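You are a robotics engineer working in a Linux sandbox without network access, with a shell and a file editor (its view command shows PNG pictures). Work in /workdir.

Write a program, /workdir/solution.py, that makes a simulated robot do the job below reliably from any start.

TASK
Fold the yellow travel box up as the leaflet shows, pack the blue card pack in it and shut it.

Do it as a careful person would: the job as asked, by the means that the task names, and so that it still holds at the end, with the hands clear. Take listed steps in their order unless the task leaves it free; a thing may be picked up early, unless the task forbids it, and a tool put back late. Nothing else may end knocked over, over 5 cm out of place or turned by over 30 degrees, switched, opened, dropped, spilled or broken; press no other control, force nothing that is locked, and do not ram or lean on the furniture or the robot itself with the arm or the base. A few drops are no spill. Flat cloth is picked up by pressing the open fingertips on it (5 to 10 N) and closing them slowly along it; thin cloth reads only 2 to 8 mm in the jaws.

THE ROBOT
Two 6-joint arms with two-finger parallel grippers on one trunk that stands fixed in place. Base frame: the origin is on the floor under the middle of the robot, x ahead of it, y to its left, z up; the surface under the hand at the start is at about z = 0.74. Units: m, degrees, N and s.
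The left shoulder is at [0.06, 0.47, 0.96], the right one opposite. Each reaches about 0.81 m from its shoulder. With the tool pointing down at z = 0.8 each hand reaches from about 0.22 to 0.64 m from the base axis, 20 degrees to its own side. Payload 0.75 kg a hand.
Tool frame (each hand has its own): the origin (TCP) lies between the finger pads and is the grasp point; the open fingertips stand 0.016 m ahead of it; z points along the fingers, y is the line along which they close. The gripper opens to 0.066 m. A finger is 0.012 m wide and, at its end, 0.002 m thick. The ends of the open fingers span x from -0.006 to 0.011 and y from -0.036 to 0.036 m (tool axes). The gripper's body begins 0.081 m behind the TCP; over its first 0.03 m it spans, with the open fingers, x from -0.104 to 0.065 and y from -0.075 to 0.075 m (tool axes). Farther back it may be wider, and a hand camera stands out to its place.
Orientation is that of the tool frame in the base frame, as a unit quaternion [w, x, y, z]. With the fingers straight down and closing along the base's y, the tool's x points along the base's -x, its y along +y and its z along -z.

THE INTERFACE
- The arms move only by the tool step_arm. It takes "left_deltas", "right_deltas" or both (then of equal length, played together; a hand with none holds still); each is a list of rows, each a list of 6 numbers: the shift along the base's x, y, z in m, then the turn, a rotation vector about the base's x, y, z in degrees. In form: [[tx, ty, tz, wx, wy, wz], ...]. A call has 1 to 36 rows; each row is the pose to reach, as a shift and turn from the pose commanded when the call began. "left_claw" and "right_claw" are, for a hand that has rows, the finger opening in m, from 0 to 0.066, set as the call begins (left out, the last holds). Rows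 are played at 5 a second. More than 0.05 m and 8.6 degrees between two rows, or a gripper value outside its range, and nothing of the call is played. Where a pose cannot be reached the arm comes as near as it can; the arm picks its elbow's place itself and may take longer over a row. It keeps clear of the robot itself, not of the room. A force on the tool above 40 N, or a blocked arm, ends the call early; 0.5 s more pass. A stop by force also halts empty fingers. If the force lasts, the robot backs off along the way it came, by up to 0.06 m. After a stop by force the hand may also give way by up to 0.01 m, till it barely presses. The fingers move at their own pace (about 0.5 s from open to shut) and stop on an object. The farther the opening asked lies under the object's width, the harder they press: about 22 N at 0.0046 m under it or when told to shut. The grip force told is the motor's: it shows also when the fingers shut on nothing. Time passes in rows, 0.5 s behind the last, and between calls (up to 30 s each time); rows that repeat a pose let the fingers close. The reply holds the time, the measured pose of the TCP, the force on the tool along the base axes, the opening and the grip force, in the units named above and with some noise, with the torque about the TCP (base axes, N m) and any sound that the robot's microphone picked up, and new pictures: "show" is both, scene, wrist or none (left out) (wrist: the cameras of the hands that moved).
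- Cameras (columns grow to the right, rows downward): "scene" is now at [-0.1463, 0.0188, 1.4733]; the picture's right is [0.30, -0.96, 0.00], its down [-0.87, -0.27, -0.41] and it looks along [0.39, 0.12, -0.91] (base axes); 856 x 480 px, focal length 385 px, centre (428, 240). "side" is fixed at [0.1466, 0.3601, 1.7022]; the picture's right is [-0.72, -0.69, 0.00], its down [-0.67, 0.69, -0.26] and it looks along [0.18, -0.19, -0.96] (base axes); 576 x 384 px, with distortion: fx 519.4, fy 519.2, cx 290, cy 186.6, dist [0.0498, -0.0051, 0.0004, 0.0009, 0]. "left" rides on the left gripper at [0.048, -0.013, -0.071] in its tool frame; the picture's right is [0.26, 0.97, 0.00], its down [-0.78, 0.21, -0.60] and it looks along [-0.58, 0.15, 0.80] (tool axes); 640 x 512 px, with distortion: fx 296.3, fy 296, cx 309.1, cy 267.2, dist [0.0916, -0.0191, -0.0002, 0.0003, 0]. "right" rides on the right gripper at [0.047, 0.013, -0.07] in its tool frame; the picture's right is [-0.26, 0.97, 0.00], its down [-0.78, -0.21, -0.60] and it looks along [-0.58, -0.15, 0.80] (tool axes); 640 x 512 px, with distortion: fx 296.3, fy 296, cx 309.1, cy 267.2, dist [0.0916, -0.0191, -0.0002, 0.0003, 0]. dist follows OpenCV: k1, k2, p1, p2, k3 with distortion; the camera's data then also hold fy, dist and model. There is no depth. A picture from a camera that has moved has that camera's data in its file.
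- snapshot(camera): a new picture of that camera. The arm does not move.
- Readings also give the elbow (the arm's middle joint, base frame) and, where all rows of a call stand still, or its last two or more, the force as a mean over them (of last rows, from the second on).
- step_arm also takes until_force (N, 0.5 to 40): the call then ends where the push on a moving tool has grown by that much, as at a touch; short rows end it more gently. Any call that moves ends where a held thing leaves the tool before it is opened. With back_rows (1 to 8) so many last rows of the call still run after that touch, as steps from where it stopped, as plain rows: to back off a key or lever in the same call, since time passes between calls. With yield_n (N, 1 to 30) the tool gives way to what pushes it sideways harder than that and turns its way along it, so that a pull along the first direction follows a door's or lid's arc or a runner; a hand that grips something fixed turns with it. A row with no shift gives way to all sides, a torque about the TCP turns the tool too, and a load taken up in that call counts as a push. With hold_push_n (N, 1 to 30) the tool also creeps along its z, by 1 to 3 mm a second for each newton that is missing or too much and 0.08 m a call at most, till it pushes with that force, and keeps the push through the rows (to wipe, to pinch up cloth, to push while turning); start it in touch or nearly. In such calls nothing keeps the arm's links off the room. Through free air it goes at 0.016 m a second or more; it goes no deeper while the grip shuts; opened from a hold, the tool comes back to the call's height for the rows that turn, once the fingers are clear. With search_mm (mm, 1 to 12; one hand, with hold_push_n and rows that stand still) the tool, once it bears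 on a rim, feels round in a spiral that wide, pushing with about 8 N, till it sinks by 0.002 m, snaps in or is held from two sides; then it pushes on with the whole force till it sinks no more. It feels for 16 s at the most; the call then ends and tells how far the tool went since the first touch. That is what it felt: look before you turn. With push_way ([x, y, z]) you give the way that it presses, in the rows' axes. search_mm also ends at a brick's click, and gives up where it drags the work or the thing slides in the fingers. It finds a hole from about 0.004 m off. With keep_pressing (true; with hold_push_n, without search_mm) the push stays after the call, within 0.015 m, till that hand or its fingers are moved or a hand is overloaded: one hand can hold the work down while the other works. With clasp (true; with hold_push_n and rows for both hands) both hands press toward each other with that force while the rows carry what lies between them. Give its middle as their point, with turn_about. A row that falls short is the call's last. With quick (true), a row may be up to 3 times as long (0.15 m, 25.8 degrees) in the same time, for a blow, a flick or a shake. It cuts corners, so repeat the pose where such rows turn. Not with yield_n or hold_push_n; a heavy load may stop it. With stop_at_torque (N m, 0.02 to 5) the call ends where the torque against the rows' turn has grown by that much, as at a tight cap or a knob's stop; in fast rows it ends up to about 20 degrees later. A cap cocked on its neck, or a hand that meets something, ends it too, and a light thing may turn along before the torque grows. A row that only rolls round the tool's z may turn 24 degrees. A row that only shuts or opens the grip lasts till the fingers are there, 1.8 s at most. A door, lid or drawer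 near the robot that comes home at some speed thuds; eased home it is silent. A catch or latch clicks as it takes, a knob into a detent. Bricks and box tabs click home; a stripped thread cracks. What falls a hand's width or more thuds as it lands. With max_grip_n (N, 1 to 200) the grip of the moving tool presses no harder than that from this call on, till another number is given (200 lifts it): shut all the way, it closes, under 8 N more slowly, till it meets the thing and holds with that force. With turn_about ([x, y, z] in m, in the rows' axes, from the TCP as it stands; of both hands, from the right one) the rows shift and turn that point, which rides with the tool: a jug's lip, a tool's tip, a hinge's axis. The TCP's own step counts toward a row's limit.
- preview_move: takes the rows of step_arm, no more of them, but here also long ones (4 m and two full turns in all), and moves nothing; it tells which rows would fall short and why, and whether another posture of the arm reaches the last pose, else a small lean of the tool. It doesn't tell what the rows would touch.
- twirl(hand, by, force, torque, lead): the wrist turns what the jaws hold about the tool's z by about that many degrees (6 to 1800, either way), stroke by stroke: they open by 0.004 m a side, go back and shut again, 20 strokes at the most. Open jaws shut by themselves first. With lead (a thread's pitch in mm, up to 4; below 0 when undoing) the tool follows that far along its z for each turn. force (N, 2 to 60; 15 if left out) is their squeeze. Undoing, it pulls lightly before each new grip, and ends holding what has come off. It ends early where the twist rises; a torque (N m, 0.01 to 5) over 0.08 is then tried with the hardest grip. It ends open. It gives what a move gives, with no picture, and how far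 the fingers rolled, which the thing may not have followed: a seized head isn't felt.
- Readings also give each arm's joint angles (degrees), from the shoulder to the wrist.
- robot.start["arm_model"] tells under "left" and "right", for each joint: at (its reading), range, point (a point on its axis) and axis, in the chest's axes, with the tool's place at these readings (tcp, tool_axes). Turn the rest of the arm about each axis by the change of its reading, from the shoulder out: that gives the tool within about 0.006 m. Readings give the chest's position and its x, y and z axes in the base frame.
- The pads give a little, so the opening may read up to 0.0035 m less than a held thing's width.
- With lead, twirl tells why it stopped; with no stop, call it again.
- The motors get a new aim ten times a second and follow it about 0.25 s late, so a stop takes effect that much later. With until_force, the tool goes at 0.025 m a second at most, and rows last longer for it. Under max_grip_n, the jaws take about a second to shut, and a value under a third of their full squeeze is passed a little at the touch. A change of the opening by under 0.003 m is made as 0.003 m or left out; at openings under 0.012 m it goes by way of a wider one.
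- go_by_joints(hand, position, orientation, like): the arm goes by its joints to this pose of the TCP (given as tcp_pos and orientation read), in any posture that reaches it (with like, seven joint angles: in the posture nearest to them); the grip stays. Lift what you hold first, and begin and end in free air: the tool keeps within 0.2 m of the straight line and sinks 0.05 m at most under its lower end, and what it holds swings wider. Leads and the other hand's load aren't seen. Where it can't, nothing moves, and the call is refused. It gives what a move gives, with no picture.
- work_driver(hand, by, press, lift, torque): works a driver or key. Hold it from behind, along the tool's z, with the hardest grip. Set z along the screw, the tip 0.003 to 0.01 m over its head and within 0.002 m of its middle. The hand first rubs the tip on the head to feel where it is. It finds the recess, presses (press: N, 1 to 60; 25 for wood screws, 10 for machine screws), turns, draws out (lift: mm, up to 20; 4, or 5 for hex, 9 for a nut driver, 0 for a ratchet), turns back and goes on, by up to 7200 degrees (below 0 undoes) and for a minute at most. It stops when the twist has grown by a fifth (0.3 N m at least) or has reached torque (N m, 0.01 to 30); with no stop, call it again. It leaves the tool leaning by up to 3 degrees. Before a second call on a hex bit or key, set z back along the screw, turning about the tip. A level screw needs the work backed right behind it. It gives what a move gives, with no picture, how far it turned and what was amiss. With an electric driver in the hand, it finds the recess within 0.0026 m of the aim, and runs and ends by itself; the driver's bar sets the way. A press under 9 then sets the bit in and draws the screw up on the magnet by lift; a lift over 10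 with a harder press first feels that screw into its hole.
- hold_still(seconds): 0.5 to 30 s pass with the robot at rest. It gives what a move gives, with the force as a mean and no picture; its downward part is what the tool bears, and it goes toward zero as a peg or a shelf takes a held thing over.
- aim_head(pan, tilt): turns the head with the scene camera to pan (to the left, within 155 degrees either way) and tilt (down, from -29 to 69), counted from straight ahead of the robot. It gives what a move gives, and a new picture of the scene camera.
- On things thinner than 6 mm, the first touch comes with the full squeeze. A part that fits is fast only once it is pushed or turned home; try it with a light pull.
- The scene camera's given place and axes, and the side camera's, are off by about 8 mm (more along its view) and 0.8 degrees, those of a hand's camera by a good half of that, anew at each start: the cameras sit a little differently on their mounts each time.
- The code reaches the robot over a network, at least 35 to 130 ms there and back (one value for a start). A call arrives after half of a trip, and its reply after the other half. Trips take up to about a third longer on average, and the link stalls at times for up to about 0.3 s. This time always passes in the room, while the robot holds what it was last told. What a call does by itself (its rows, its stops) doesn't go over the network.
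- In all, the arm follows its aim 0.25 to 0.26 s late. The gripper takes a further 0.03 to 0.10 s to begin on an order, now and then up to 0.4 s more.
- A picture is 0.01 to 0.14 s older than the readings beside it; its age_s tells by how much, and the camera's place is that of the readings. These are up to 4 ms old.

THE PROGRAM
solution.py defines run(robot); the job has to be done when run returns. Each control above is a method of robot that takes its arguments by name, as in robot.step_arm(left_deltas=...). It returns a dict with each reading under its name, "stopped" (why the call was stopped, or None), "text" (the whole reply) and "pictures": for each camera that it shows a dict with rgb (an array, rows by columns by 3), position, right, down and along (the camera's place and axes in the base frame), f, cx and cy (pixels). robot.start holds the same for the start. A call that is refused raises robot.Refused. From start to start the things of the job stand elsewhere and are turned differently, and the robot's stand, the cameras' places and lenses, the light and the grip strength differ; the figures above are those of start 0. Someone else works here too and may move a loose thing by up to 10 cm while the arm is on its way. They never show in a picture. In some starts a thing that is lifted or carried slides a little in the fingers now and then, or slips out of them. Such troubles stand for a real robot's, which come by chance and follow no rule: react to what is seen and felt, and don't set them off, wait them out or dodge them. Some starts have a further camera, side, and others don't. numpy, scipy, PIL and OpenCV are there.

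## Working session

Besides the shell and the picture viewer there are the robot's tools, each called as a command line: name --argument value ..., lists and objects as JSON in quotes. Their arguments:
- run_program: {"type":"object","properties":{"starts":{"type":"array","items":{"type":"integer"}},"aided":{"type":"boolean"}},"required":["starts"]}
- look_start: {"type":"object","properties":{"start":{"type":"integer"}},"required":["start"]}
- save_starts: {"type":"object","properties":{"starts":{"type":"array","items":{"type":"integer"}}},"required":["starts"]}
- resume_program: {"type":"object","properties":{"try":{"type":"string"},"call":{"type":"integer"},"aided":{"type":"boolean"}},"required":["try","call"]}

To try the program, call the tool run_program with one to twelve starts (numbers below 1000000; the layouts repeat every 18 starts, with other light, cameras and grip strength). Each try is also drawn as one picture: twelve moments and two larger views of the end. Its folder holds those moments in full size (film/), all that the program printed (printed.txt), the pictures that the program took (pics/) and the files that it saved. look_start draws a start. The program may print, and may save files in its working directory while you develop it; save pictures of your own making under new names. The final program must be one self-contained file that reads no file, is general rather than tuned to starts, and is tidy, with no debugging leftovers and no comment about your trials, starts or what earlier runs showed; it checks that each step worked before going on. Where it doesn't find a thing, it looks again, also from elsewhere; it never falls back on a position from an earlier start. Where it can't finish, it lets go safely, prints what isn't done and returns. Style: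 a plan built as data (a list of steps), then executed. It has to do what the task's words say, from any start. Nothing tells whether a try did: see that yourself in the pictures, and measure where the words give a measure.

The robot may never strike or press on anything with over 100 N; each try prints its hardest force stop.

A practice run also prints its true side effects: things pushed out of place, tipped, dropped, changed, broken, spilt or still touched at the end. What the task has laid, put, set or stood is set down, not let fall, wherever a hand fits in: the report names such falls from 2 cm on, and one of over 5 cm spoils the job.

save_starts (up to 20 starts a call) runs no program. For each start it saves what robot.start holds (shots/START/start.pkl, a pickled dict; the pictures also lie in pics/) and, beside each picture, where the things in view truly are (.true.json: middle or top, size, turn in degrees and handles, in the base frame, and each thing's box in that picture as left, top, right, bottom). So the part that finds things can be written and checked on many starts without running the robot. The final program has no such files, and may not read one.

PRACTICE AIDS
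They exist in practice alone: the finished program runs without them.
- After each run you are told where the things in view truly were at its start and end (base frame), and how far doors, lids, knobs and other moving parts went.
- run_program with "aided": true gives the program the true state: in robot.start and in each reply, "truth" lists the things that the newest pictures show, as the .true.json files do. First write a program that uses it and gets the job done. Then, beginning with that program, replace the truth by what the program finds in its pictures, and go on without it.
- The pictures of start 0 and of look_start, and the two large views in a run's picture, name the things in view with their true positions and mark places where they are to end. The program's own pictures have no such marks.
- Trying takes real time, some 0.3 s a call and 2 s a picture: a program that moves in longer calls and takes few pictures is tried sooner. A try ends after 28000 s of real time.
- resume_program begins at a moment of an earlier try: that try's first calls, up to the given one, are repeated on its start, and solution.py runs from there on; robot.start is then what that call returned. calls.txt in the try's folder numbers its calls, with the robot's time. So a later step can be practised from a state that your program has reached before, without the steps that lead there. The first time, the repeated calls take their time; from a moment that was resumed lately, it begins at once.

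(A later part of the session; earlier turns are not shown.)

```bash
cd /workdir && sed -n 870,1305p solution.py
```

```text
    def jump(self, hand, pose, **options):
        """Goes by the joints to a pose as read, after which the commanded pose is known exactly."""
        arm = self.arms[hand]
        *xyz, w = Rotation.from_matrix(pose.R).as_quat()
        self.take(self.robot.go_by_joints(hand=hand, position=pose.p.tolist(), orientation=[float(v) for v in (w, *xyz)], **options))
        arm.rest()
        arm.command, arm.adrift = pose, False

    def joints(self, hand):
        """The true angles that the joints were last sent to."""
        return self.arms[hand].aim + self.belief.x[Belief.OFFSETS[hand]]

    def move(self, paths, speed=0.1, spin=30, **options):
        """Takes each hand, in step, through its list of poses, each with the force to push there if any."""
        count = max(len(path) for path in paths.values())
        legs, pushes = {}, {}
        for hand, path in paths.items():
            stops = [(self.aim(hand), self.arms[hand].push), *path, *[path[-1]] * (count - len(path))]
            legs[hand] = [stop[0] if isinstance(stop, tuple) else stop for stop in stops]
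            pushes[hand] = np.array([stop[1] if isinstance(stop, tuple) else np.zeros(3) for stop in stops], float)
        spans = [[max(*(legs[hand][k].gap(legs[hand][k + 1]) / np.array([speed, spin * DEG])),
                      np.linalg.norm(pushes[hand][k + 1] - pushes[hand][k]) / 12) for k in range(count)]
                 for hand in paths]
        rows = {hand: [] for hand in paths}
        for hand, leg in legs.items():
            q = self.joints(hand)
            for k, share in row_marks(np.max(spans, 0)):
                q, miss = self.arms[hand].kinematics.solve(leg[k].toward(leg[k + 1], share), q)
                if miss > 4 * MM:
                    raise Failed(f"the {hand} hand cannot reach {leg[k + 1].p.round(3)}")
                rows[hand].append((q, pushes[hand][k] + share * (pushes[hand][k + 1] - pushes[hand][k])))
        self.follow(rows, **options)

    def swing(self, hand, route, **options):
        """Takes a free hand through closely spaced joint angles."""
        poses = [self.arms[hand].kinematics.pose(q) for q in route]
        spans = [max(*(a.gap(b) / np.array([0.18, 36 * DEG])), np.abs(step).max() / (45 * DEG))
                 for a, b, step in zip(poses, poses[1:], np.diff(route, axis=0))]
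        rows = [(route[k] + share * (route[k + 1] - route[k]), np.zeros(3)) for k, share in row_marks(spans)]
        self.follow({hand: rows}, **options)

    def follow(self, rows, grip=None, pause=0, **options):
        """Plays rows of joint angles and pushes. Where only a flap has slipped from the fingers, it goes on."""
        commands = {}
        for hand, path in rows.items():
            path = [(q - self.belief.x[Belief.OFFSETS[hand]], push) for q, push in path + path[-1:] * pause]
            commands[hand] = self.arms[hand].commands(path)
        options |= {hand + "_claw": float(width) for hand, width in (grip or {}).items()}
        while any(commands.values()):
            commands = in_short_rows({hand: [self.arms[hand].command] + poses for hand, poses in commands.items()})
            left, before = len(next(iter(commands.values()))), {hand: arm.command for hand, arm in self.arms.items()}
            call = {name: value for name, value in options.items() if name != "show" or left <= 36}
            for hand, poses in commands.items():
                call[hand + "_deltas"] = [[*(pose.p - before[hand].p).tolist(), *(rotvec(pose.R @ before[hand].R.T) / DEG).tolist()]
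                                          for pose in poses[:36]]
                self.arms[hand].command = poses[:36][-1]
            self.take(self.robot.step_arm(**call))
            trouble, done = self.reply["stopped"] or next((key for key in self.reply if "out of reach" in key), None), 36
            if trouble:
                for arm in self.arms.values():
                    arm.halted()
                if self.carrying or "left the tool" not in trouble:
                    self.give_up_moving()
                    raise Failed(f"a move was cut short: {trouble}")
                done = max(0, int(re.search(r"\d+", trouble).group()) - 2)
                commands = {hand: commands.get(hand, [before[hand]] * left) for hand in HANDS}
            commands = {hand: poses[done:] for hand, poses in commands.items()}

    def give_up_moving(self):
        for arm in self.arms.values():
            arm.rest()


def in_short_rows(commands):
    """Each hand's poses after its first, with more put between those that lie too far apart for one row."""
    steps = np.array([[a.gap(b) for a, b in zip(poses, poses[1:])] for poses in commands.values()])
    parts = (steps / [0.048, 8.3 * DEG]).max(axis=(0, 2)).astype(int) + 1
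    return {hand: [a.toward(b, (k + 1) / count) for a, b, count in zip(poses, poses[1:], parts) for k in range(count)]
            for hand, poses in commands.items()}


def hand_at(point, R, finger=0, width=0):
    """The tool's pose that puts a fingertip (finger +1 or -1; 0: between both) at a point."""
    return Pose(np.asarray(point) - R @ [TIP_X, finger * width / 2, TIP_Z], R)


def pointing(along, closing):
    """The tool's axes for fingers that point one way and close along another."""
    along = unit(along)
    across = unit(np.cross(closing, along))
    return np.array([across, np.cross(along, across), along]).T


def attitude(heading, lean=0, toward=0):
    """Fingers down, turned by `heading`; then the wrist leans by `lean` toward the bearing `toward` (degrees)."""
    return turn(lean * DEG * np.array([-np.sin(toward * DEG), np.cos(toward * DEG), 0])) @ turn(heading * DEG * Z) @ POINT_DOWN


def raised(pose, height):
    return Pose(pose.p + height * Z, pose.R)


def drawn_back(pose, length):
    return Pose(pose.p - length * pose.R[:, 2], pose.R)


def other(hand):
    return HANDS[1 - HANDS.index(hand)]


# ---------------------------------------------------------------- working at the table

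HOLDING = 16


@dataclass
class Holds:
    """Places (mm) at which the box may be held down, the best first, and how far apart the fingers stand."""
    us: tuple
    vs: tuple
    span: float = 0

    def on(self, side):
        return replace(self, vs=tuple(side * v for v in self.vs))


def parking(hand):
    return Pose([0.3, 0.36 * SIDE[hand], 0.96], attitude(-30 * SIDE[hand]))


def pressing_attitudes(hand):
    """Ways to stand a hand on its fingertips, each with a cost."""
    side = SIDE[hand]
    leans = [(0, 0)] + list(product((15, 24, 34, 45), (55, 90, 110, 135, 160)))
    return [(lean * 0.08 * MM + abs(heading + 45) * 0.01 * MM, attitude(heading * side, lean, toward * side))
            for (lean, toward), heading in product(leans, range(-180, 180, 30))]


class Bench(Rig):
    """The robot with what it knows of the things on the table."""

    def __init__(self, robot):
        super().__init__(robot)
        self.pack, self.packed, self.leaflet = None, False, np.zeros((0, 3))
        self.holder, self.held, self.attempt = None, None, 0

    def body(self, hand):
        return arm_cloud(self.arms[hand].kinematics, self.joints(hand), self.arms[hand].width)

    def crowds(self, hand, cloud, margin=AMPLE):
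        return cKDTree(self.body(hand)).query(cloud, distance_upper_bound=margin)[0].min() < margin

    def meets(self, goal):
        return all(least <= self.belief.angle(crease)[0] <= most for crease, (least, most) in goal.items())

    def surroundings(self):
        heights = np.arange(0, 0.25, SPACING)[:, None, None]
        leaflet = (self.leaflet + heights * [0.15, 0, 1]).reshape(-1, 3)
        return np.vstack([ROBOT_PLATE, leaflet] + ([self.pack(surface(PACK))] if self.pack and not self.packed else []))

    def box(self, changes=None, but=()):
        """The box's cloud, with some creases at other angles (degrees) than now."""
        angles = self.belief.angles() | {name: angle * DEG for name, angle in (changes or {}).items()}
        cloud = box_cloud(self.belief.frame(), angles, but)
        return np.vstack([cloud, self.belief.frame()(surface(PACK))]) if self.packed else cloud

    def track(self, hand, poses):
        """The joint angles along a list of poses, and the least ease on the way: none with the wrist close to the robot's plate."""
        kinematics = self.arms[hand].kinematics
        q, miss = kinematics.posture(poses[0])
        route = [q]
        for pose in poses[1:]:
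            q, more = kinematics.solve(pose, q)
            route, miss = route + [q], max(miss, more)
        cramped = cdist([pose(-0.155 * Z) for pose in poses], ROBOT_PLATE).min() < 0.06
        return route, -1 if cramped or miss > 0.5 * MM else min(map(kinematics.ease, route))

    def choose(self, hand, ways, width, room, least=6 * MM, tips=False, ample=AMPLE):
        """Of ways (cost, poses, result), the result of the one that is best in reach and in the clear. Each pose may have its own room."""
        best, choice, least = -np.inf, None, least * 0.6 ** self.attempt
        rooms = room if isinstance(room, list) else repeat(room)
        for cost, poses, result in sorted(ways, key=lambda way: way[0]):
            if ample - cost <= best:
                break
            clear = min(ample, *(each.clearance(pose(gripper_cloud(round(width, 2), tips))) for each, pose in zip(rooms, poses)))
            if clear < least or clear - cost <= best:
                continue
            route, ease = self.track(hand, poses)
            if ease < 0:
                continue
            clear = min(ample, *(each.clearance(arm_cloud(self.arms[hand].kinematics, q, width, tips)) for each, q in zip(rooms, route)))
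            score = clear - cost - 0.6 * MM * max(0, 15 - ease / DEG)
            if clear >= least and score > best:
                best, choice = score, result
        if choice is None:
            raise NoRoom(f"the {hand} hand has no room to work")
        return choice

    def grip(self, hand, width, pause=3, **options):
        """Opens or shuts the fingers where the hand is."""
        self.move({hand: [(self.aim(hand), self.arms[hand].push)]}, grip={hand: width}, pause=pause, **options)

    def travel(self, hand, pose, width=None, **options):
        """Takes a free hand to a pose by a clear way, its fingers opened no wider than they must be."""
        arm = self.arms[hand]
        width = arm.width if width is None else width
        narrow = min(width, arm.width)
        room = Room(self.surroundings(), self.box(), self.body(other(hand)))
        start, (goal, miss) = self.joints(hand), arm.kinematics.posture(pose)
        if miss > 2 * MM:
            raise Failed(f"the {hand} hand cannot reach {pose.p.round(3)}")
        if self.crowds(other(hand), arm_cloud(arm.kinematics, goal, width), 5 * MM):
            raise Failed(f"the {other(hand)} hand is in the way")
        ends = [(arm.kinematics.pose(q).p, room.clearance(arm_cloud(arm.kinematics, q, narrow)) - 2 * MM) for q in (start, goal)]

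        def spare(q):
            """The room at some joint angles beyond what is wanted there: less of it near the way's ends."""
            place = arm.kinematics.pose(q).p
            wanted = min(18 * MM, *(clear + 0.15 * np.linalg.norm(place - end) for end, clear in ends))
            return room.clearance(arm_cloud(arm.kinematics, q, narrow)) / max(wanted, 1 * MM)

        def exits(q):
            here = arm.kinematics.pose(q)
            ways = [[], [drawn_back(here, 0.05)], [raised(here, 0.06)], [raised(here, 0.13)]]
            ways += [[first, Pose(first.p + [-0.02, 0.1 * SIDE[hand], 0.03], first.R)] for first in ways[1] + ways[2]]
            ways += [way + [parking(hand)] for way in ways[:4]]
            ways += [[drawn_back(here, 0.03), Pose(drawn_back(here, 0.07).p + [-0.03, 0.03 * SIDE[hand], 0], here.R)]]
            tracks = [[q] + [arm.kinematics.posture(stop)[0] for stop in way] for way in ways]
            return [track for track in tracks if np.abs(np.diff(track[:2], axis=0)).sum() < 3 or len(track) == 2]

        def length(stops):
            return (np.abs(np.diff(stops, axis=0)) * [3, 3, 3, 1, 1, 1]).max(1).sum() + 0.05 * len(stops)

        @lru_cache
        def leg(a, b):
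            steps = np.linspace(a, b, 2 + int(length([a, b]) / (5 * DEG)))
            return steps, min(map(spare, steps))

        best = (-np.inf, None)
        for stops in sorted((a + b[::-1] for a, b in product(exits(start), exits(goal))), key=length):
            legs = [leg(tuple(a), tuple(b)) for a, b in zip(stops, stops[1:])]
            clear = min(clear for _, clear in legs)
            if clear > best[0]:
                best = (clear, np.vstack([steps for steps, _ in legs]))
            if clear >= 1:
                break
        if best[0] < 0.5 * 0.6 ** self.attempt:
            raise Failed(f"the {hand} hand has no clear way")
        if width < arm.width - 3 * MM:
            self.grip(hand, width, 1)
        more = arm.adrift or width > narrow + 3 * MM
        self.swing(hand, best[1], **({} if more else options))
        if arm.adrift:
            self.jump(hand, arm.command, like=self.reply[hand + "_joint angles"])
        if more:
            self.move({hand: [pose]}, grip={hand: width}, pause=2, **options)

    def sweep(self, hand, poses, width):
        """The clouds of an arm that goes through these poses."""
        return [arm_cloud(self.arms[hand].kinematics, q, width) for q in self.track(hand, poses)[0]]

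    def on_box(self, pose, force=(0, 0, 0)):
        """A stop given in the box's frame."""
        frame = self.belief.frame()
        return frame @ pose, frame.R @ force

    def picture(self, camera):
        fresh = camera in self.reply.get("pictures", {})
        return self.view(camera, self.reply if fresh else None)

    def fit_box(self, view, slid=2 * MM):
        """Fits the box to a picture, allowing for ever larger slides. Tells whether it fits."""
        belief = self.belief
        before, best = (belief.x, belief.P), None
        for spread, crept in ((slid, 1.2 * DEG), (slid + 4 * MM, 3 * DEG), (slid + 12 * MM, 6 * DEG)):
            belief.x, belief.P = before[0].copy(), before[1].copy()
            belief.doubt(spread, crept)
            agree = belief.fit(view, belief.box_edges)
            if best is None or agree.sum() > 1.15 * best[0].sum() + 5:
                best = (agree, belief.x, belief.P)
            if best[0].sum() > 0.8 * len(best[0]):
                break
        fits = best[0].sum() >= 0.45 * len(best[0]) - 5
        belief.x, belief.P = best[1:] if fits else before
        return fits

    def look(self, camera, slid=2 * MM):
        if not any(self.fit_box(self.picture(each), slid) for each in (camera, "scene")):
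            raise Failed("the box is not where it was")

    def viewpoints(self, hand, crease):
        """Cameras that show a crease's panel: as they stand, and then the hand's from above and from the side."""
        yield hand
        yield "scene"
        for leans, towards in (((10, 25), (90, 135, 180)), ((50, 40), (90, 65, 115))):
            middle, ways = self.belief.poses()[crease](PANELS[crease].middle()), []
            for (k, lean), (j, toward), heading, away in product(enumerate(leans), enumerate(towards), range(-180, 180, 45), (0.08, 0.12)):
                pose = drawn_back(hand_at(middle, attitude(heading, lean, toward * SIDE[hand])), away)
                ways.append(((k + j + 50 * away) * MM + 0.01 * abs(self.aim(hand).gap(pose)[1]), [pose], pose))
            try:
                room = Room(self.surroundings(), self.box(), arm=[self.body(other(hand))])
                self.travel(hand, self.choose(hand, ways, WIDE_OPEN, room, 15 * MM, True), WIDE_OPEN, show="wrist")
            except Failed:
                continue
            yield hand

    def measure(self, hand, crease, expected):
        """Finds a crease's angle afresh, from more pictures until they leave no doubt."""
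        belief, degrees = self.belief, np.arange(-46 if crease == "lid" else -2, 130, 2.0)
        support, fits = -np.minimum(((degrees - expected) / 12) ** 2, 3), False
        belief.expect(crease, expected, 6)
        for camera in self.viewpoints(hand, crease):
            view, before = self.picture(camera), (belief.x.copy(), belief.P.copy())
            fitted = self.fit_box(view)
            support += belief.support(view, crease, degrees)
            peak = degrees[support.argmax()]
            if abs(peak - belief.angle(crease)[0]) > 4:
                belief.x, belief.P = before
                belief.expect(crease, peak, 3)
                fitted = self.fit_box(view)
            fits |= fitted
            if fitted and support.max() > support[np.abs(degrees - peak) > 10].max() + 8:
                break
        if not fits:
            raise Failed("the box is not where it was")

    def scenes(self):
        """Pictures of the table from the head, turned in several ways."""
        for pan, tilt in ((5, 55), (25, 50), (-20, 50)):
            self.take(self.robot.aim_head(pan=pan, tilt=tilt))
            yield self.picture("scene")

    def locate_box(self, headings):
        """Finds the box anywhere on the table, and the leaflet beyond it. Returns the picture that shows them."""
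        for view in self.scenes():
            for tried in (headings, np.arange(-6, 7, 2)):
                score, *place = find_box(self.belief, view, self.belief.heading() + tried)
                if score > 0.25:
                    self.belief.place(*place, 10 * MM, 2 * DEG)
            if score > 0.25 and self.fit_box(view):
                return view
        raise Failed("the box is not to be seen")

    def locate_pack(self, camera):
        """Finds the pack with a camera or, failing that, from the head. Tells whether it lay where it was thought to."""
        def views():
            yield self.picture(camera)
            for hand in HANDS:
                self.park(hand)
            yield from self.scenes()

        for k, view in enumerate(views()):
            score, pose = find_pack(self.belief, view)
            if score > 0.7:
                before, self.pack = self.pack, pose
                return k == 0 and before is not None and before.gap(pose)[0] < 0.03
        raise Failed("the pack is not to be seen")

    def withdraw(self):
        """Gets both hands off the box, whatever they were doing, and parks them."""
        self.holder = None
        for hand, arm in self.arms.items():
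            if self.crowds(hand, np.vstack([self.box(), self.belief.frame()(PANEL_CLOUDS["floor"])]), 0.03) or self.aim(hand).p[2] < TABLE_Z + 0.05:
                self.move({hand: [self.tool(hand)]}, grip={hand: max(arm.width, 0.014)}, pause=2, max_grip_n=200)
                for way_out in (drawn_back, raised):
                    with suppress(Failed):
                        self.move({hand: [way_out(self.aim(hand), 0.06)]}, speed=0.05)
                        break
        for hand in HANDS:
            try:
                self.park(hand)
            except Failed:
                with suppress(Failed):
                    self.move({hand: [raised(self.aim(hand), 0.08)]})
                self.jump(hand, parking(hand))

    def let_go(self):
        """Lifts the hand that holds the box down."""
        hand, self.holder = self.holder, None
        if hand:
            here = self.aim(hand)
            self.move({hand: [raised(here, 2 * MM), drawn_back(raised(here, 12 * MM), 15 * MM)]}, speed=0.06)

    def park(self, hand):
        if self.holder == hand:
            self.let_go()
        if self.aim(hand).gap(parking(hand))[0] > 0.03:
            self.travel(hand, parking(hand))

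    def holding(self, hand, spot):
        return self.holder == hand and np.allclose(spot.p, self.held.p) and np.allclose(spot.R, self.held.R)

    def pick_hold(self, hand, holds, arm, *clouds):
        """The best of some ways to press the box down that is clear of the other arm and of some clouds."""
        frame, ways = self.belief.frame(), []
        for (u, v), (cost, R) in product(product(holds.us, holds.vs), pressing_attitudes(hand)):
            if not holds.span or abs(R[2, 1]) < 0.01:
                spot = hand_at(np.array([u, v, 1]) * MM, R)
                cost += (0.1 * abs(u - holds.us[0]) + 0.2 * abs(v - holds.vs[0]) - 5 * self.holding(hand, spot)) * MM
                ways.append((cost, [frame @ drawn_back(spot, back * MM) for back in (0, 20, 75)], spot))
        return self.choose(hand, ways, holds.span, Room(self.surroundings(), self.box(), *clouds, arm=arm), ample=12 * MM)

    def touch_down(self, poses, force):
        """Lowers hands until they press on what lies near their poses. Returns how much higher than these each found it."""
        rise = dict.fromkeys(poses, 0.0)
        self.move({hand: [raised(pose, 6 * MM)] for hand, pose in poses.items()}, speed=0.06)
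        for _ in range(5):
            self.move({hand: [(raised(pose, rise[hand]), -force * Z)] for hand, pose in poses.items()}, speed=0.03)
            misses = {hand: (self.tool(hand)(TIP_Z * Z) - self.aim(hand)(TIP_Z * Z))[2] for hand in poses}
            rise = {hand: rise[hand] + misses[hand] for hand in poses}
            if min(misses.values()) > -0.8 * MM:
                break
        return rise

    def press_down(self, hand, spot):
        self.move({hand: [self.on_box(drawn_back(spot, 8 * MM)), self.on_box(spot, -7 * Z)]}, speed=0.04)
        self.move({hand: [(self.tool(hand), -HOLDING * Z)]})
        self.holder, self.held = hand, spot

    def hold(self, hand, holds, *obstacles):
        """Has a hand hold the box down, clear of the other arm's sweep and of some clouds."""
        spot = self.pick_hold(hand, holds, *obstacles)
        if self.holding(hand, spot):
            return
        self.let_go()
        poses = [self.belief.frame() @ each for each in (spot, drawn_back(spot, 20 * MM))]
        if self.crowds(other(hand), np.vstack(self.sweep(hand, poses, holds.span))):
            self.park(other(hand))
        self.travel(hand, poses[1], holds.span, show="wrist")
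        self.look(hand)
        self.press_down(hand, spot)


# ---------------------------------------------------------------- the job

@dataclass
```

```bash
cd /workdir && sed -n 1305,1700p solution.py
```

```text
@dataclass
class Spot:
    """A place for the box, unless the leaflet is so near that it would leave less than a gap, or less room from the box's middle."""
    x: float
    y: float
    gap: float = 0.027
    room: float = 0


NEAR_SPOT = Spot(0.335, 0.06)
BACK_SPOT = Spot(0.4, 0.03, gap=0.072)
FRONT_SPOT = Spot(0.4, 0.03)
WALL_SPOT = Spot(0.4, 0.03, room=0.168)
CLOSE_SPOT = Spot(0.358, 0.03)
PACK_SPOT = np.array([0.43, -0.29])


@dataclass
class Flap:
    """A flap to be lifted by an edge. The tables go by its crease's angle."""
    crease: str
    edge: tuple
    out: float
    torque: float
    holds: Holds
    lean: dict
    back: dict
    squeeze: dict
    slide: float = 0
    rub: tuple = ()
    steer: float = 0
    depth: float = 16
    lowest: float = -1
    stirs: dict = field(default_factory=dict)
    width: float = WIDE_OPEN

    def stop(self, angle, flip, lean=None, shift=(0, 0, 0), back=None):
        """The hand's pose and push with the edge swung up by an angle."""
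        def table(values):
            return np.interp(angle, list(values), list(values.values()))

        panel, out = PANELS[self.crease], bearing(self.out)
        swing = about(panel.pivot, panel.axis * angle * DEG)
        edge = np.array([*self.edge, 0]) * MM
        lean = (table(self.lean) if lean is None else lean) * DEG
        along, inside = -np.sin(lean) * out - np.cos(lean) * Z, swing.R @ Z
        outward = unit(np.cross(along, swing.R @ np.cross(Z, out)))
        face = along - 0.09 * outward
        face = unit(face - max(0, face @ inside) * inside)
        face = face * -np.sign(face @ swing.R @ out)
        tip = swing(edge + shift) + (table(self.back) if back is None else back) * MM * face
        tip[2] = max(tip[2], self.lowest * MM)
        lever = np.linalg.norm(np.cross(panel.axis, edge - panel.pivot))
        push = self.torque / lever * np.clip(0.25 + angle / 16, 0, 1) * Z - table(self.squeeze) * out
        return hand_at(tip, pointing(along, flip * outward), flip, self.width), swing.R @ push


@dataclass
class Sweep:
    """A panel to be led round by the closed fingers. Spots (mm) and tilts (heading, lean, toward) go from flat to bent."""
    crease: str
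    angle: float
    force: float
    spots: list
    tilts: list
    holds: Holds
    dwell: float = 15
    rest: float = 0.6
    stirs: dict = field(default_factory=dict)

    def between(self, values, degrees):
        return np.array([np.interp(degrees, np.linspace(0, self.angle, len(values)), each) for each in np.transpose(values)])

    def spot(self, degrees):
        return np.array([*self.between(self.spots, degrees), 0]) * MM

    def stop(self, belief, degrees, side, variant, push):
        """The pose in which the fingers just touch the panel at an angle, and their push."""
        heading, lean, toward = self.between(self.tilts, degrees) + variant
        poses = fold(belief.frame(), belief.angles() | {self.crease: degrees * DEG})
        pose = hand_at(poses[self.crease](self.spot(degrees)), belief.frame().R @ attitude(heading * side, lean, toward * side))
        normal, depth = poses[self.crease].R[:, 2], 0
        for name in (name for name in moved_by(self.crease) if poses[name].R[:, 2] @ normal > 0.7):
            local = (poses[name].inverse() @ pose)(CLOSED_FINGERS)
            depth = local[BLANK.label(local) == NAMES.index(name), 2].max(initial=depth)
        pose = Pose(pose.p - (depth + CARD / 2) * normal, pose.R)
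        return raised(pose, max(0, belief.frame().p[2] + 3 * MM - pose(CLOSED_FINGERS)[:, 2].min())), push * normal


@dataclass
class Twist:
    """A panel to be pinched at a spot (mm) and led through some sets of angles, the last of which it is to rest at."""
    panel: str
    spot: tuple
    slants: tuple
    path: list
    push: tuple
    holds: Holds
    dwell: float = 15

    def stops(self, belief, grip, first, last, push=0):
        """The hand's poses from one set of angles to another."""
        angles = [belief.angles() | {name: angle * DEG for name, angle in each.items()} for each in (first, last)]
        count = 2 + int(max(abs(angles[1][name] - angles[0][name]) for name in CREASES) / (12 * DEG))
        return [(fold(belief.frame(), {name: np.interp(share, (0, 1), [each[name] for each in angles]) for name in CREASES})[self.panel] @ grip,
                 push * belief.frame().R @ self.push) for share in np.linspace(0, 1, count)]


class Folder(Bench):
    """The robot's skills with this box."""

    def recover(self, creases):
        """After a mishap: backs off, finds the box again, and measures the creases that were being worked."""
        self.withdraw()
        if not self.fit_box(self.picture("scene"), 5 * MM):
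            self.locate_box(np.arange(-60, 61, 5))
        for crease in creases:
            self.measure("right" if crease.startswith("right") else "left", crease, self.belief.angle(crease)[0])
        if not self.packed:
            self.locate_pack("scene")

    def survey(self):
        for hand in HANDS:
            self.jump(hand, parking(hand))
        self.leaflet = find_leaflet(self.belief, self.locate_box(np.arange(-180, 180, 4)))
        self.locate_pack("scene")
        self.calibrate_roughly()
        self.leaflet = find_leaflet(self.belief, self.picture("scene"))
        self.locate_pack("scene")

    def calibrate_roughly(self):
        for hand in HANDS:
            side, frame = SIDE[hand], self.belief.frame()
            spots = [hand_at(frame.p + [0.03, side * away, 0.15], attitude(-20 * side, lean, 100 * side))
                     for away, lean in ((0.05, 10), (0.1, 20), (0.15, 30), (0.2, 35))]
            room = Room(self.surroundings(), self.body(other(hand)))
            self.travel(hand, self.choose(hand, [(k * MM, [spot], spot) for k, spot in enumerate(spots)], WIDE_OPEN, room),
                        WIDE_OPEN, show="wrist")
            view = self.picture(hand)
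            self.belief.fit(view, self.belief.finger_edges)
            if not self.fit_box(view, 0):
                raise Failed("the box is not where it was")
            self.park(hand)

    def calibrate(self):
        for hand in HANDS:
            side = SIDE[hand]
            for point, R in (((-10, 130, 70), attitude(-90 * side, 25, 80 * side)), ((40, 120, 60), attitude(0, 35, 80 * side)),
                             ((0, 130, 70), attitude(-170 * side, 10, 90 * side))):
                self.travel(hand, self.belief.frame() @ hand_at(np.array(point) * [1, side, 1] * MM, R), WIDE_OPEN, show="wrist")
                self.look(hand, 0)

    def find_pack_below(self, hand, R):
        """Brings the hand over the pack and finds it closely."""
        for _ in range(3):
            self.travel(hand, hand_at(self.pack.p + 0.1 * Z, R), WIDE_OPEN, show="wrist")
            if self.locate_pack(hand):
                return
        raise Failed("the pack is never where it was")

    def clear_pack(self):
        """Slides the pack aside under the closed fingers."""
        hand, R = "right", attitude(30, 10, -90)
        self.find_pack_below(hand, R)
        start, end = (hand_at([*place[:2], TABLE_Z + 24 * MM], R) for place in (self.pack.p, PACK_SPOT))
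        self.move({hand: [raised(start, 0.03)]}, grip={hand: 0})
        rise, pull = self.touch_down({hand: start}, 6)[hand], 2 * unit(end.p - start.p) - 6 * Z
        self.move({hand: [(raised(start, rise), pull), (raised(end, rise), pull), (raised(end, rise), -4 * Z)]}, speed=0.06)
        self.move({hand: [raised(end, 0.01), raised(end, 0.07)]})
        self.move({hand: [raised(end, 0.09)]}, grip={hand: WIDE_OPEN}, pause=2, show="wrist")
        self.locate_pack(hand)

    def pack_is_clear(self):
        return np.linalg.norm(self.pack.p[:2] - PACK_SPOT) < 0.04

    def limit(self, spot):
        """How far out the leaflet lets the box's middle lie."""
        cloud = np.vstack([pose(PANEL_CLOUDS[name]) for name, pose in fold(Pose(), self.belief.angles()).items()])
        foot = self.leaflet[np.abs(self.leaflet[:, 1] - spot.y) < 0.15, 0].min(initial=1)
        return foot - max(spot.room, (cloud @ [1, 0, -0.15]).max() + spot.gap)

    def frame_at(self, spot):
        return Pose([min(spot.x, self.limit(spot)), spot.y, self.belief.frame().p[2]])

    def lies_at(self, spot, slack=1.0):
        shift, turned = self.belief.frame().gap(self.frame_at(spot))
        return shift < slack * 15 * MM and turned < slack * 5 * DEG and self.belief.frame().p[0] < self.limit(spot) + 9 * MM

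    def drag_box(self, spot):
        """Slides the box to a spot, square to the robot, under the closed fingers of both hands."""
        def spots(hand):
            if self.belief.angle(hand + " outer")[0] < 5:
                return [(0, 150, 1), (0, 115, 1), (140, 95, 1)][:3 if self.belief.angle("back")[0] < 5 else 2]
            return [(-10, 86.5, 48)] if self.belief.angle(hand + " top")[0] > 80 else [(-20, 55, 1), (0, 55, 1)]

        self.let_go()
        self.park("right")
        frame, goal, grips = self.belief.frame(), self.frame_at(spot), {}
        frames, lifts = [frame.toward(goal, share) for share in (0, 0, 0.5, 1, 1)], (0.04, 0, 0, 0, 0.07)
        rooms = [Room(self.surroundings(), box_cloud(each, self.belief.angles())) for each in frames]
        for hand in HANDS:
            ways, beside = [], Room(arm=[frame(grip(gripper_cloud(0))) for grip in grips.values()])
            for (k, (u, v, w)), (cost, R) in product(enumerate(spots(hand)), pressing_attitudes(hand)):
                grip = hand_at(np.array([u, v * SIDE[hand], w]) * MM, R)
                if beside.clearance(frame(grip(gripper_cloud(0, False)))) > 15 * MM:
                    ways.append((cost + k * 2 * MM, [raised(each @ grip, lift) for each, lift in zip(frames, lifts)], grip))
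            grips[hand] = self.choose(hand, ways, 0, rooms)
            self.travel(hand, raised(frame @ grips[hand], 0.04), 0, show="wrist")
            self.look(hand)
        frame = self.belief.frame()
        frames = [frame.toward(goal, share) for share in np.linspace(0, 1, 5)]
        paths = {}
        for hand, rise in self.touch_down({hand: frame @ grip for hand, grip in grips.items()}, 8).items():
            grip = raised(grips[hand], rise)
            pull = 2.5 * unit((goal @ grip).p - (frame @ grip).p) - 8 * Z
            paths[hand] = [(each @ grip, pull) for each in frames] + [(goal @ grip, -8 * Z)]
        self.move(paths, speed=0.05, spin=15)
        self.move({hand: [raised(self.aim(hand), 4 * MM), raised(self.aim(hand), 0.07)] for hand in HANDS}, show="wrist")
        self.belief.place(*goal.p[:2], 0, 10 * MM, 4 * DEG)
        for hand in HANDS:
            self.look(hand, 0)

    def plan_lift(self, hand, flap, angles, *entry):
        """Picks the way round for the hand, which comes in by `entry`. Also gives what the other hand must keep clear of."""
        frame, ways = self.belief.frame(), []
        for flip in (1, -1):
            poses = [frame @ flap.stop(angle, flip, *more)[0] for angle, *more in [*entry, *zip(angles)]]
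            middle = frame(np.array([np.mean(flap.holds.us), np.mean(flap.holds.vs), 0]) * MM)
            ways.append((4 * MM * (poses[0].R[:, 0] @ (middle - poses[0].p) < 0), poses, (flip, poses)))
        flip, poses = self.choose(hand, ways, flap.width, Room(self.surroundings(), self.box(but=moved_by(flap.crease))))
        return flip, [self.sweep(hand, poses, flap.width)] + [self.box({flap.crease: angle}) for angle in angles]

    def swing_up(self, hand, flap, flip, first, last, dwell):
        """Swings a flap up from one angle to another, holds it there a while and lets it spring back."""
        def stop(angle):
            pose, push = flap.stop(angle, flip)
            line, out = self.held.p - pose([TIP_X, flip * flap.width / 2, TIP_Z]), bearing(flap.out)
            aside = np.cross(Z, out) * np.clip(line @ np.cross(Z, out) / abs(line @ out), -1, 1)
            return self.on_box(pose, push - flap.steer * min(0, push @ out) * aside)

        for a, b in zip((first, 30, 90, 130), (30, 90, 130, last)):
            a, b = max(a, first), min(b, last)
            if a < b:
                glance = 60 < b < last - 15
                self.move({hand: [stop(each) for each in np.linspace(a, b, 7)]}, speed=0.03, spin=20, show="wrist" if glance else "none")
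                if glance:
                    self.belief.expect(flap.crease, b - 4, 8)
                    self.fit_box(self.picture(hand))
        self.take(self.robot.hold_still(seconds=dwell))
        rest = 4 + (0.44 + 0.0065 * dwell) * last
        self.belief.expect_all({flap.crease: rest} | flap.stirs)
        self.move({hand: [self.on_box(flap.stop(each, flip)[0]) for each in np.linspace(last, max(5, rest - 16), 6)]}, speed=0.06)
        self.move({hand: [drawn_back(self.aim(hand), (flap.depth + 24) * MM)]}, show="wrist")
        self.measure(hand, flap.crease, rest)

    def raise_flap(self, hand, flap, angles, dwell):
        """Reaches under a flap that already stands off the table, and swings it up to the first of some angles that there is room for."""
        first, shift = self.belief.angle(flap.crease)[0] - 10, flap.depth * MM * bearing(flap.out)
        for angle in angles:
            try:
                flip, obstacles = self.plan_lift(hand, flap, np.linspace(first, angle, 6), (first, None, shift))
                self.hold(other(hand), flap.holds, *obstacles)
                break
            except NoRoom:
                if angle == angles[-1]:
                    raise
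        outside = flap.stop(first, flip, shift=shift)[0]
        self.travel(hand, self.belief.frame() @ raised(outside, 20 * MM), flap.width, show="wrist")
        self.look(hand)
        for pose in (raised(outside, 3 * MM), flap.stop(first, flip)[0]):
            self.move({hand: [self.on_box(pose)]}, speed=0.03)
        self.swing_up(hand, flap, flip, first, angle, dwell)

    def tip_and_raise(self, hand, flap, angle, dwell):
        """While the other hand tips the box back by its lid, a fingertip slips under the front flap; then it swings the flap up."""
        if self.belief.angle(flap.crease)[0] > 20:
            return self.raise_flap(hand, flap, (angle,), dwell)
        helper, first, shift = other(hand), 15, flap.depth * MM * bearing(flap.out)

        def tipping(way, *tilts):
            back = self.belief.angles()["back"]
            lids = [fold(self.belief.frame(), self.belief.angles() | {"back": back - tilt * DEG})["lid"] for tilt in tilts]
            return [hand_at(lid(way[0] * MM), self.belief.frame().R @ way[1]) for lid in lids]

        self.let_go()
        flip, obstacles = self.plan_lift(hand, flap, np.linspace(first, angle, 7), (first, None, shift))
        spot, ways = self.pick_hold(helper, flap.holds, *obstacles), []
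        for (k, (u, v)), (cost, R) in product(enumerate(product((200, 235), (15, 40))), pressing_attitudes(helper)):
            way = np.array([u, v * SIDE[helper], 2]), R
            ways.append((cost + k * MM, tipping(way, -2, -9), way))
        way = self.choose(helper, ways, 0, Room(self.surroundings(), self.box(), arm=obstacles[0][:2]), 12 * MM)
        outside = flap.stop(first, flip, shift=shift)[0]
        self.travel(hand, self.belief.frame() @ raised(outside, 20 * MM), flap.width, show="wrist")
        self.look(hand)
        self.move({hand: [self.on_box(outside)]}, speed=0.04)
        self.travel(helper, tipping(way, -15)[0], 0, show="wrist")
        self.belief.expect("back", self.belief.angle("back")[0], 5)
        self.look(helper)
        self.move({helper: tipping(way, -4, 3, 10 + 2 * self.attempt)}, speed=0.04)
        self.move({hand: [self.on_box(flap.stop(first, flip)[0])]}, speed=0.03)
        self.move({helper: tipping(way, 3, -4, -12)}, speed=0.03)
        self.travel(helper, self.belief.frame() @ drawn_back(spot, 25 * MM), 0)
        self.press_down(helper, spot)
        self.belief.expect(flap.crease, first, 6)
        self.look(hand, 4 * MM)
        self.swing_up(hand, flap, flip, first, angle, dwell)

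    def scoop(self, hand, flap, angle):
        """Works a fingertip under the edge of a flat flap and bends it up a little."""
        out = bearing(flap.out)
        along, start = np.cross(Z, out) * np.sign(flap.slide), -abs(flap.slide)
        flip, obstacles = self.plan_lift(hand, flap, np.linspace(0, angle, 4), (0, 4, (start * along + 10 * out + 24 * Z) * MM, 0),
                                         (0, 4, start * MM * along, 0))
        self.hold(other(hand), flap.holds, *obstacles)

        def stop(lean, way, away, height, push=0, down=0, drag=0):
            pose = flap.stop(0, flip, lean, (way * along + away * out + (height - 1) * Z) * MM, 0)[0]
            return self.on_box(pose, drag * along - push * out - down * Z)

        def felt(lean):
            tip = [TIP_X, flip * flap.width / 2, TIP_Z]
            miss = self.belief.frame().R.T @ (self.tool(hand)(tip) - stop(lean, 0, 0, 0)[0](tip)) / MM
            return miss @ along, miss @ out, miss[2]

        def braced(push):
            return self.aim(other(hand)), self.on_box(Pose(), max(0, push - 5) * out - HOLDING * Z)[1]

        self.travel(hand, stop(4, start, 10, 25)[0], flap.width, show="wrist")
        self.look(hand)
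        lean, (rise, force) = flap.lean[0], flap.rub
        for push in force + np.arange(3):
            self.move({hand: [stop(4, start, 6, 8)]})
            self.move({hand: [stop(4, start, 5, 0, 0, 4), stop(4, start, 0, 0, 6, 4), stop(4, start, 0, 0, max(6, push), 3)],
                       other(hand): [braced(0), braced(0), braced(push)]}, speed=0.02)
            way, away, table = felt(4)
            self.move({hand: [stop(4, way, away - height ** 2 / 80, table + height, push - height / 6) for height in np.linspace(0, rise, 4)]}, speed=0.01)
            self.move({hand: [stop(4, way, away + 1, table + rise - 1), stop(4, way, away + 7, table + rise)], other(hand): [braced(0)]}, speed=0.012)
            self.move({hand: [stop(10, start, away + 5, table, 0, 4), stop(10, start, away, table, 6, 4)]}, speed=0.02)
            self.move({hand: [stop(12, start * 0.8, away, table, 5, 3, 3), stop(lean, 0, away - 4, table, 5, 2, 3)]}, speed=0.015, spin=15)
            if felt(lean)[1] < away - 2.2:
                break
            self.move({hand: [stop(lean, 0, away + 3, table + 1), stop(lean, 0, away + 8, table + 8)]}, speed=0.03)
        else:
            raise Failed("the fingertip did not get under the card")
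        self.belief.expect(flap.crease, 4, 4)
        self.look(hand)
        self.swing_up(hand, flap, flip, 8, angle, 2)

    def sweep_round(self, hand, sweep):
        """Leads a panel round its crease with the closed fingers on its outer face, holds it there and lets it go."""
        name, angle, now = sweep.crease, sweep.angle + 3 * self.attempt, self.belief.angle(sweep.crease)[0]
        margin = 10 * MM / np.linalg.norm(np.cross(PANELS[name].axis, sweep.spot(0) - PANELS[name].pivot)) / DEG

        def stops(a, b, variant, push=0):
            angles = np.linspace(a, b, 2 + int(abs(b - a) / 10))
            return [sweep.stop(self.belief, each, SIDE[hand], variant, push) for each in angles]

        ways = []
        for variant in product((0, -20, 20), (0, -6, 6), (0, -12, 12, 24)):
            poses = [pose for pose, _ in stops(now - margin, angle, variant)][::-2][::-1]
            ways.append((np.abs(variant) @ [0.1, 0.3, 0.2] * MM, poses, (variant, poses)))
        variant, poses = self.choose(hand, ways, 0, Room(self.surroundings(), self.box(but=moved_by(name))), 3 * MM, True)
        self.hold(other(hand), sweep.holds, self.sweep(hand, poses, 0),
                  *[self.box({name: each}) for each in np.linspace(now, angle, 6)])
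        self.travel(hand, drawn_back(stops(now - margin, now, variant)[0][0], 0.06), 0, show="wrist")
        self.look(hand)
        self.move({hand: stops(now - margin, now, variant)[:1]}, speed=0.06)
        self.move({hand: stops(now, angle, variant, sweep.force)}, speed=0.05)
        self.take(self.robot.hold_still(seconds=sweep.dwell))
        self.belief.expect_all({name: sweep.rest * angle} | sweep.stirs)
        self.move({hand: stops(angle, (sweep.rest - 0.05) * angle - margin, variant)}, speed=0.06)
        self.move({hand: [drawn_back(self.aim(hand), 0.06)]}, show="wrist")
        self.measure(hand, name, sweep.rest * angle)

    def twist(self, hand, twist):
        """Pinches a panel from its side, bends it by the wrist, holds it there and lets it go."""
        side, ways = SIDE[hand], []
        bent, rest = twist.path[-2:]
        for (k, slant), flip in product(enumerate(twist.slants), (1, -1)):
            grip = hand_at(np.array([twist.spot[0], twist.spot[1] * side, 0]) * MM, pointing(bearing(-side * (90 + slant)), flip * Z))
            poses = [pose for a, b in zip([{}] + twist.path, twist.path[:-1]) for pose, _ in twist.stops(self.belief, grip, a, b)]
            ways.append((k * MM, [drawn_back(poses[0], 0.07)] + poses, (grip, poses)))
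        grip, poses = self.choose(hand, ways, 0.04, Room(self.surroundings(), self.box(but=moved_by("lid"))))
        if twist.holds:
            self.hold(other(hand), twist.holds, self.sweep(hand, poses, 0.04), *[self.box(each) for each in twist.path])
        else:
            self.let_go()
            self.park(other(hand))
        self.travel(hand, drawn_back(poses[0], 0.075), 0.05, show="wrist")
        self.look(hand)
        self.move({hand: twist.stops(self.belief, grip, {}, {})[:1]}, speed=0.06)
        self.move({hand: [self.aim(hand)]}, grip={hand: 0}, pause=4)
        self.move({hand: [stop for a, b in zip([{}] + twist.path, twist.path[:-1]) for stop in twist.stops(self.belief, grip, a, b, 1)]}, speed=0.05)
        self.take(self.robot.hold_still(seconds=twist.dwell))
        self.move({hand: twist.stops(self.belief, grip, bent, rest, 0.5)}, speed=0.05)
        self.move({hand: [self.aim(hand)]}, grip={hand: 0.04}, pause=3)
```

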